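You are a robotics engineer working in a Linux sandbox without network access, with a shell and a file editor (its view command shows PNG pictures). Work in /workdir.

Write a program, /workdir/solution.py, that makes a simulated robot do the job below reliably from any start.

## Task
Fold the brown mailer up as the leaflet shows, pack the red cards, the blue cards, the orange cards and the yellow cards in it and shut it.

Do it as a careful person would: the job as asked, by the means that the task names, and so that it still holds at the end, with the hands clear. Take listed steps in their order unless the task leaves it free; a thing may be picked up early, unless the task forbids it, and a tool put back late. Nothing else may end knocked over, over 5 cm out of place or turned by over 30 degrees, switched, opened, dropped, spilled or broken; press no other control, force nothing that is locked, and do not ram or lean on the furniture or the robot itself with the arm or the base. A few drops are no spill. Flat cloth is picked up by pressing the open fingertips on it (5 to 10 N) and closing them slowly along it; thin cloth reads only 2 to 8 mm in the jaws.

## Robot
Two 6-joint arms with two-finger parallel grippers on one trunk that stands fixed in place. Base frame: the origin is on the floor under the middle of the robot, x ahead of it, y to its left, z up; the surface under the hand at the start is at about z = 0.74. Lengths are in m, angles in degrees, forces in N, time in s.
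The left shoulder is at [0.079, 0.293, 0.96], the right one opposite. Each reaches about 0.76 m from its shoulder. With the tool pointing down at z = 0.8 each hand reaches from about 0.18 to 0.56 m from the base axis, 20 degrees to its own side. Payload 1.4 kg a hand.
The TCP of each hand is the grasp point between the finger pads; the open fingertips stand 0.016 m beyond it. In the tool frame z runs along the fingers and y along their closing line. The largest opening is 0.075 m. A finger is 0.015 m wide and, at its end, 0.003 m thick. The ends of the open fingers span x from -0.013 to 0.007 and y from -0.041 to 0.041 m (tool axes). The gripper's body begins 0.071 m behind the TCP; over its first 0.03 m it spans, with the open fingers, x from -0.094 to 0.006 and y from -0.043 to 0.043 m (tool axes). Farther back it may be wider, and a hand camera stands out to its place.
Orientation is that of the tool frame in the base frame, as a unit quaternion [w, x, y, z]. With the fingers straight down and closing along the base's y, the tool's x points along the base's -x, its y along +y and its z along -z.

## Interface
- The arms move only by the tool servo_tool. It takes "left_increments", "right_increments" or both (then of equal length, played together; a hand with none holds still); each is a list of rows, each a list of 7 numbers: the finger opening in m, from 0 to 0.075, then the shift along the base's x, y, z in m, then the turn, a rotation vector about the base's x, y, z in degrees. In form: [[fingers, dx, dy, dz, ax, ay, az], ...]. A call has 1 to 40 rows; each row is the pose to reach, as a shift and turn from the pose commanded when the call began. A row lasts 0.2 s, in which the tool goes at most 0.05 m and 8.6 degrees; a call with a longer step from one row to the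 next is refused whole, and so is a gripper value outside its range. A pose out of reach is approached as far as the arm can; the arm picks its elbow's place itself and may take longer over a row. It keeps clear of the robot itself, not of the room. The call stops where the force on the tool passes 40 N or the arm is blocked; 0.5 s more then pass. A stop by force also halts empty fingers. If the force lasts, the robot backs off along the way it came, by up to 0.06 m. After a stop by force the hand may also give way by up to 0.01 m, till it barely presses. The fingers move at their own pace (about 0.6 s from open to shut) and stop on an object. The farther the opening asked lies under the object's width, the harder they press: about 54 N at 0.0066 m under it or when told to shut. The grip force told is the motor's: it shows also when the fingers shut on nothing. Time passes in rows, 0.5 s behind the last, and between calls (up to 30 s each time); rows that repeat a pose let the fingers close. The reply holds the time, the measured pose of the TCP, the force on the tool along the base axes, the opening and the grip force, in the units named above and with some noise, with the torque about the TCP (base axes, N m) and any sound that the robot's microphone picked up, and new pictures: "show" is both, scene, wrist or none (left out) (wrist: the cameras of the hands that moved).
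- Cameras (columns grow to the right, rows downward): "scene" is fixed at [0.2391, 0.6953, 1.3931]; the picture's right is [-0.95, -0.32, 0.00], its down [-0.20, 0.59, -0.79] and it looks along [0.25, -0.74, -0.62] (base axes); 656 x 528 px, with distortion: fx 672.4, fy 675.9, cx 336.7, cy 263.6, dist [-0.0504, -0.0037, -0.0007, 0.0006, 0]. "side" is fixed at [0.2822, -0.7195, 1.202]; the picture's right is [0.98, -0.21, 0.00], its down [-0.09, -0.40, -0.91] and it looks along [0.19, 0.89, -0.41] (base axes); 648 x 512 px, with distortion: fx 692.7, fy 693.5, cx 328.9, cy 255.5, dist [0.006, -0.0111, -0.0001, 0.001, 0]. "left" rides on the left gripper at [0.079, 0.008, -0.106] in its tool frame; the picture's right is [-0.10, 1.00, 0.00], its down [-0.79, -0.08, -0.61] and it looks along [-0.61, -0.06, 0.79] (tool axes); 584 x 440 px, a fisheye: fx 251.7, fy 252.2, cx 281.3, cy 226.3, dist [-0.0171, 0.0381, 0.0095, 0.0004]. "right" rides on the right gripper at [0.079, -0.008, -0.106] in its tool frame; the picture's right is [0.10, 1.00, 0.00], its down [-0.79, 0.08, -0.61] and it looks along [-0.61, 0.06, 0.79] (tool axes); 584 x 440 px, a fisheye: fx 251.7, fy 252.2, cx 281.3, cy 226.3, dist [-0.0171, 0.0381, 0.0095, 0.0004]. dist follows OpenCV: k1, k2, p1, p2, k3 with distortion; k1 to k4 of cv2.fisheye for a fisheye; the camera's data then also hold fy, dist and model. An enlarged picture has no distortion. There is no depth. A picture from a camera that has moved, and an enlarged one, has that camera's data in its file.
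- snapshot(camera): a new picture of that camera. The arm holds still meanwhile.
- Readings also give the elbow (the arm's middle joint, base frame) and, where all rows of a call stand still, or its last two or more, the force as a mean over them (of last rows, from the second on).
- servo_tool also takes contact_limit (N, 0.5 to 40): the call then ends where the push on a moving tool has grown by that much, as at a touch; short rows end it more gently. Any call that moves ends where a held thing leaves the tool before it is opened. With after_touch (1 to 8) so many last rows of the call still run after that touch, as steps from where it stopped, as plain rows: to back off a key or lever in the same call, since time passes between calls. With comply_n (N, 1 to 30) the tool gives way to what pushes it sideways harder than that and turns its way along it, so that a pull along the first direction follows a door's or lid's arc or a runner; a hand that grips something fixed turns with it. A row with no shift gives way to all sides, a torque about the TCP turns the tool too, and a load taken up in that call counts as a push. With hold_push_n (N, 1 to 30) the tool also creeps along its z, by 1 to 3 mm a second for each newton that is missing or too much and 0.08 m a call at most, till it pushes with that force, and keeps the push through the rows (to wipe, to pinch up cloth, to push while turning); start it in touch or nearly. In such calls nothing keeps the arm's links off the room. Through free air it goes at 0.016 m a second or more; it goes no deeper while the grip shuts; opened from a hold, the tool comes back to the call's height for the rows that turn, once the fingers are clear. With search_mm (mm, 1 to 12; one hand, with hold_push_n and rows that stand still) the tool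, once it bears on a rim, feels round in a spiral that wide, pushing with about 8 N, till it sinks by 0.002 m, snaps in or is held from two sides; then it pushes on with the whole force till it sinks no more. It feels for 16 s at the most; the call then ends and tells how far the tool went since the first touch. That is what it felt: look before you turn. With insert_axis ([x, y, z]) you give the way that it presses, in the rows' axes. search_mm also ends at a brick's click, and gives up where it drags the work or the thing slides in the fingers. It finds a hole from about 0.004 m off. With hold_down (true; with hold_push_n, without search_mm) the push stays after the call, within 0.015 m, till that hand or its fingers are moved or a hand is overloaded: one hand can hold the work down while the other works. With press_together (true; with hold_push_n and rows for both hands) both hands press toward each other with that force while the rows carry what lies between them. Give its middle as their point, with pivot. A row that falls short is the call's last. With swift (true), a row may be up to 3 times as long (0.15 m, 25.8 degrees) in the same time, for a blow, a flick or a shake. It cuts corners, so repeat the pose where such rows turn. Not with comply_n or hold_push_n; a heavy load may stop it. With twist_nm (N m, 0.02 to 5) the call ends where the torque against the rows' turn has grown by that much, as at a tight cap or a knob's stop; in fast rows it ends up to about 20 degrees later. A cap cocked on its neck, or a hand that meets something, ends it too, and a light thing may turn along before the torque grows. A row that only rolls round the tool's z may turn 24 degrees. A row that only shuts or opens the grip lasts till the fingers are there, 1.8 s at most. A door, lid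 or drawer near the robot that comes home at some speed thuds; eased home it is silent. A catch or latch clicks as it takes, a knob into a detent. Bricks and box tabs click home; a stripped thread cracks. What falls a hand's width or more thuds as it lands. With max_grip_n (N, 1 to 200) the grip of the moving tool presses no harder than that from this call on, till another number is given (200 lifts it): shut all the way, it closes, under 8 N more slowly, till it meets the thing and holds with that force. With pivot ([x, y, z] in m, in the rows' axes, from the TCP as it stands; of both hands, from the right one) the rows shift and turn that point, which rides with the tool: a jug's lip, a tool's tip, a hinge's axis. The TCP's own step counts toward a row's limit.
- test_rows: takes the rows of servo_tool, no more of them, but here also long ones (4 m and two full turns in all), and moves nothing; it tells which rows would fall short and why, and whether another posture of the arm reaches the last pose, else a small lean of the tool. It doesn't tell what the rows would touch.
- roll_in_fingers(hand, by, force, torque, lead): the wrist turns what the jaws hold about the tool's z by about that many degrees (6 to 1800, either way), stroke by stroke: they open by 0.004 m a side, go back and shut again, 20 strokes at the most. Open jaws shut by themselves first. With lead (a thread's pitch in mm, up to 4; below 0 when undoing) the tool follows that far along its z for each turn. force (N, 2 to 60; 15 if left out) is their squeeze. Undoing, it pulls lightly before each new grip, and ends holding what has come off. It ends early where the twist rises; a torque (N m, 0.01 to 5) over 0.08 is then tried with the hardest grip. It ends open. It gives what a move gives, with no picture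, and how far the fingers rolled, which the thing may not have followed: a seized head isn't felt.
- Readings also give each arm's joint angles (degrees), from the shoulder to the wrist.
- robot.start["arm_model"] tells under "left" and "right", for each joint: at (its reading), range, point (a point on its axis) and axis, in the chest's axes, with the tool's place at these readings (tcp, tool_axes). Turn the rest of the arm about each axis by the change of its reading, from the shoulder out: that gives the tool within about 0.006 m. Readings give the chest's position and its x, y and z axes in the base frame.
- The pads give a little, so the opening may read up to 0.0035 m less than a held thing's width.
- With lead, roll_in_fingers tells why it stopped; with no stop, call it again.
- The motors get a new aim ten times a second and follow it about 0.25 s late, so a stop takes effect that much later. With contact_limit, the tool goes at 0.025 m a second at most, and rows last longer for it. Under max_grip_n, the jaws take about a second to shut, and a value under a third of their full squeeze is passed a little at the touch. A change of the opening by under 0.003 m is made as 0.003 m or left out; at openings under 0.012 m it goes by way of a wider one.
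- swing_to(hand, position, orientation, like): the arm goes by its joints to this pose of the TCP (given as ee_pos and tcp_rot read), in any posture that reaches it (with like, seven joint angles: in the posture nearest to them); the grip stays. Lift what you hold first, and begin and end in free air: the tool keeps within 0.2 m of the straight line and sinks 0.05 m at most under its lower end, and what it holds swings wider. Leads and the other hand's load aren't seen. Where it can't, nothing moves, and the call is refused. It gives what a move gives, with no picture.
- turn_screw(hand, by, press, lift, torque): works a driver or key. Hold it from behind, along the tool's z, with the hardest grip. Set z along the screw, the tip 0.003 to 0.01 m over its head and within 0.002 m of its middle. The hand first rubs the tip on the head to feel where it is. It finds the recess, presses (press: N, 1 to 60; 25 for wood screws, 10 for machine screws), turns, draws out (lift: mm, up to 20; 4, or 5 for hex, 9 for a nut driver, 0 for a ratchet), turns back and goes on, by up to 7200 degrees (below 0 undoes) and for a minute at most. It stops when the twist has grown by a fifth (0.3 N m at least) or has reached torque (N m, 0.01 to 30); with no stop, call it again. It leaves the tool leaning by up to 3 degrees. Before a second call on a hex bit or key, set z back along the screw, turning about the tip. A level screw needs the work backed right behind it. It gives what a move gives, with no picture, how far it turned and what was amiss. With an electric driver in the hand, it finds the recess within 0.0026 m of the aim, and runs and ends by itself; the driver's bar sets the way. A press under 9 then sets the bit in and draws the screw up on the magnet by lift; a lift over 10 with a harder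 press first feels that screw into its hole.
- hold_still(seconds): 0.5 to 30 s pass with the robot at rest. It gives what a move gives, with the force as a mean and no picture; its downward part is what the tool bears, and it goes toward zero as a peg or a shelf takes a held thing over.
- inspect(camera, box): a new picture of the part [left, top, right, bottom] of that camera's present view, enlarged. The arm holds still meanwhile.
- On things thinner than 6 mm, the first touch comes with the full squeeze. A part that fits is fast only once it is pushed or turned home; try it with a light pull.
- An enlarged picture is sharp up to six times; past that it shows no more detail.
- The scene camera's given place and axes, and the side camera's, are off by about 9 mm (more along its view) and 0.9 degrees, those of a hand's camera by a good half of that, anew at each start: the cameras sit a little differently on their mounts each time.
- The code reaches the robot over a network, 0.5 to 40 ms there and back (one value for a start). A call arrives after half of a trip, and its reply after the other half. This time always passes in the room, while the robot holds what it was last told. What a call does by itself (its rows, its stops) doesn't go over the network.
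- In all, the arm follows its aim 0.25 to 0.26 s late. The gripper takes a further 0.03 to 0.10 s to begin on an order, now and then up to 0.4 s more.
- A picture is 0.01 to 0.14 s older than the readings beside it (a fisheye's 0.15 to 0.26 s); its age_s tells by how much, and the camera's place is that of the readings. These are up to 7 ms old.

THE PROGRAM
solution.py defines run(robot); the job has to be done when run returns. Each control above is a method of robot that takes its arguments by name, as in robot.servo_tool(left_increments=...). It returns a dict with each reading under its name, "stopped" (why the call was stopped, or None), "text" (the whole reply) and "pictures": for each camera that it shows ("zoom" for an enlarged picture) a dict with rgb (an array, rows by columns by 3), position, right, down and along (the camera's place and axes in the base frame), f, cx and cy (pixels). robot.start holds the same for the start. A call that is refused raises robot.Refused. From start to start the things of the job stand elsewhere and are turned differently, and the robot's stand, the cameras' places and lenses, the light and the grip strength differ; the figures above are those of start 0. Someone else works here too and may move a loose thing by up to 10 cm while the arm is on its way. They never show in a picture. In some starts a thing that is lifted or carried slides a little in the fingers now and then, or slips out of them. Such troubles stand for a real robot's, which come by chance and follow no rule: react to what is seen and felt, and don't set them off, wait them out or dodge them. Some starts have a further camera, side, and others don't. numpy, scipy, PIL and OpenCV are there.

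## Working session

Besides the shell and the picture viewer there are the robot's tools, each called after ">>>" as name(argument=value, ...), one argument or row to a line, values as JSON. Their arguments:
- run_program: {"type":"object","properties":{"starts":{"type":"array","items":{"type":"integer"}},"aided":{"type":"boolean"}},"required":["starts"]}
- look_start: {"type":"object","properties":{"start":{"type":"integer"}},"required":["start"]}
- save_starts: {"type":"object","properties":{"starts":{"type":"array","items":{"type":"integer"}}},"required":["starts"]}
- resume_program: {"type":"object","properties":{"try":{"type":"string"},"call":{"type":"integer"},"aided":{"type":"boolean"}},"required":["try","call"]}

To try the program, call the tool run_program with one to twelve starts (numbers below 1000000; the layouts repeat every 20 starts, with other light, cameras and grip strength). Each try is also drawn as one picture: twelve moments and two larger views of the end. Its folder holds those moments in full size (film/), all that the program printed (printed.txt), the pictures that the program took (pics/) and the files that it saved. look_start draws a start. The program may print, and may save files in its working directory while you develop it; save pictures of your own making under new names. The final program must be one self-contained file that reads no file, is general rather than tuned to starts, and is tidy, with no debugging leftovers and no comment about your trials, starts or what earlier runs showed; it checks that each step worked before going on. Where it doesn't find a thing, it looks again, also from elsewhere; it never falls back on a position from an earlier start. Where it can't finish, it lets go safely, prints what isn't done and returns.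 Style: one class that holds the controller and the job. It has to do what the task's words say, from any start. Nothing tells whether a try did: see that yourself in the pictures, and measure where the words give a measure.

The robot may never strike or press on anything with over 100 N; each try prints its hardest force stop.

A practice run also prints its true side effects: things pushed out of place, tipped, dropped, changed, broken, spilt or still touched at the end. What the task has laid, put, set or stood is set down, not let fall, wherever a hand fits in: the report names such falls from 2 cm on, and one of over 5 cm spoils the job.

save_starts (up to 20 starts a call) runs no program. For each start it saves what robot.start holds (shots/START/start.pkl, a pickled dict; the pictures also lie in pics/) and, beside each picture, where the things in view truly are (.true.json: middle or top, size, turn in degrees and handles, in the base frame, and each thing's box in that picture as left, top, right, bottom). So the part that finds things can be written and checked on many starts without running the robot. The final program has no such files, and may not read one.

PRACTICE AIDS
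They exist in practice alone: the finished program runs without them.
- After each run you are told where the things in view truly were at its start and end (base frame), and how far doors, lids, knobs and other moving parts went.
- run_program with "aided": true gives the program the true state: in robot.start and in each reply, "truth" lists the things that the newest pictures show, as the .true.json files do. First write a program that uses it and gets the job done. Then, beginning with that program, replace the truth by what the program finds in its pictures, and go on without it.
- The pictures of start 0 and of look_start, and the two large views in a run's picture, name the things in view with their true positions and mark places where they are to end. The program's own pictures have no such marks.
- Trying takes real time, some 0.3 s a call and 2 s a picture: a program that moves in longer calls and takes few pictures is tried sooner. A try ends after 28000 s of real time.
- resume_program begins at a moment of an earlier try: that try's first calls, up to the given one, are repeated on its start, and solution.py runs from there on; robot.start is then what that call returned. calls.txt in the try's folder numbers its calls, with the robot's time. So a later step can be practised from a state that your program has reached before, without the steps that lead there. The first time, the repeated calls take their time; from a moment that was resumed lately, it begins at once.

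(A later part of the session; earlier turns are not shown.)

View /workdir/tmp/m2.png

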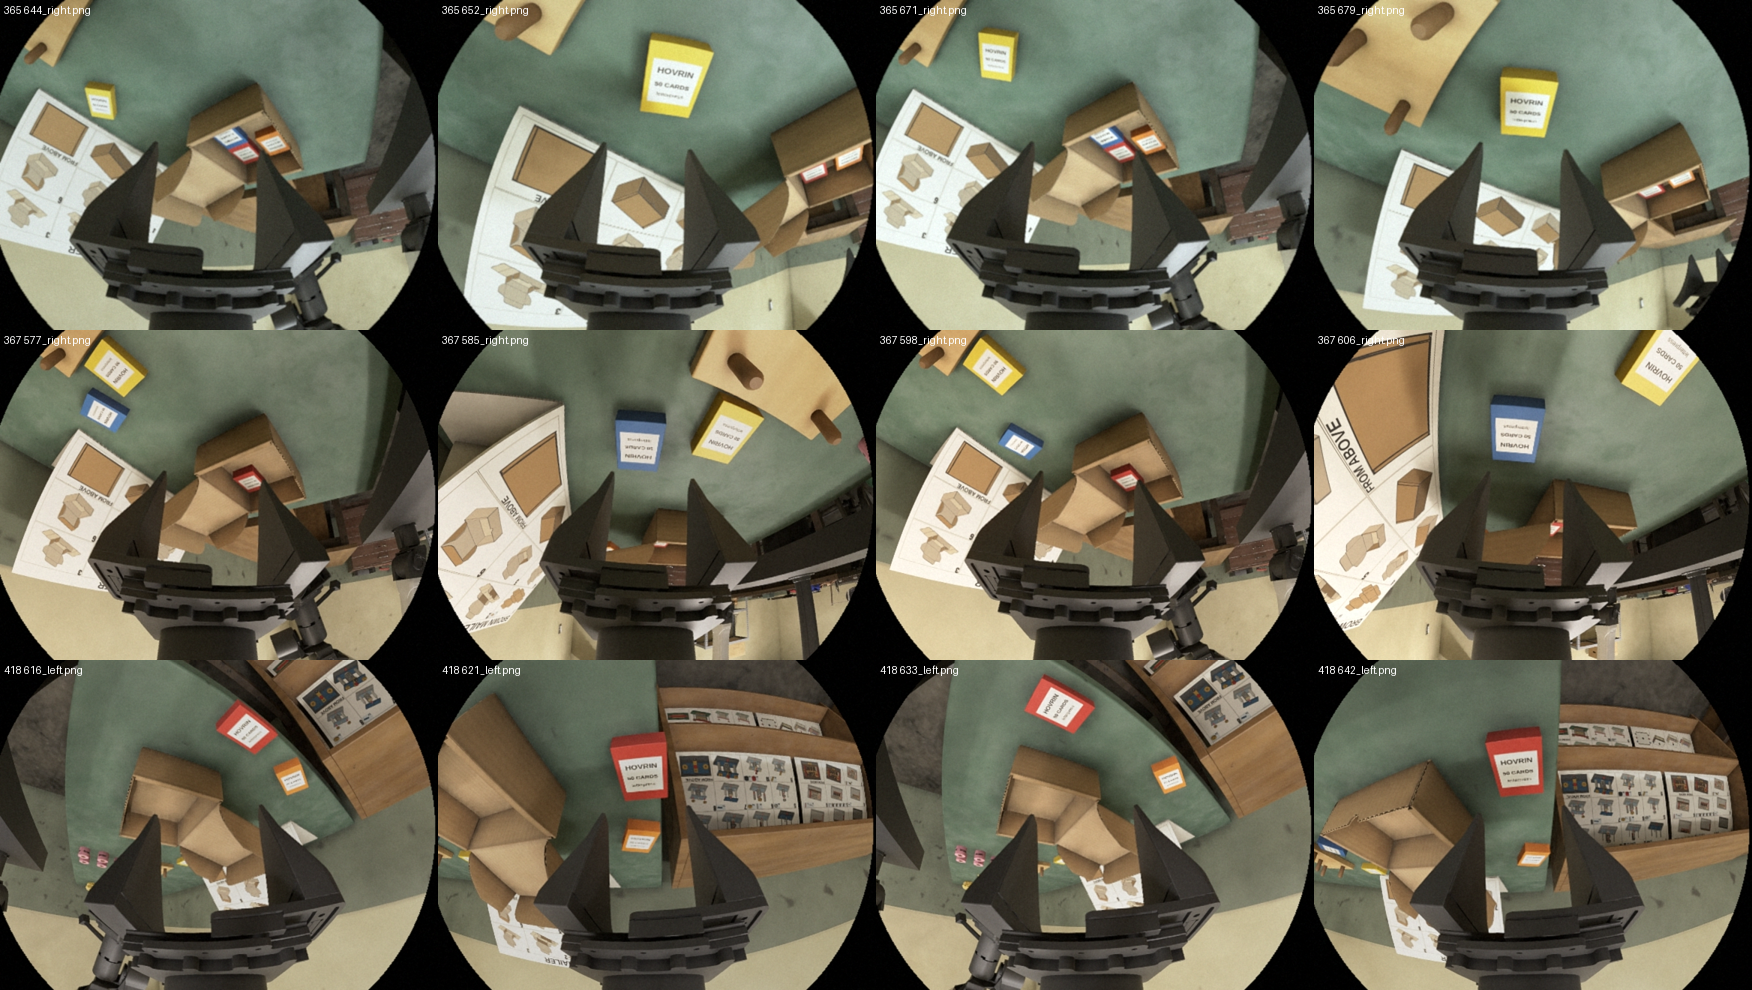

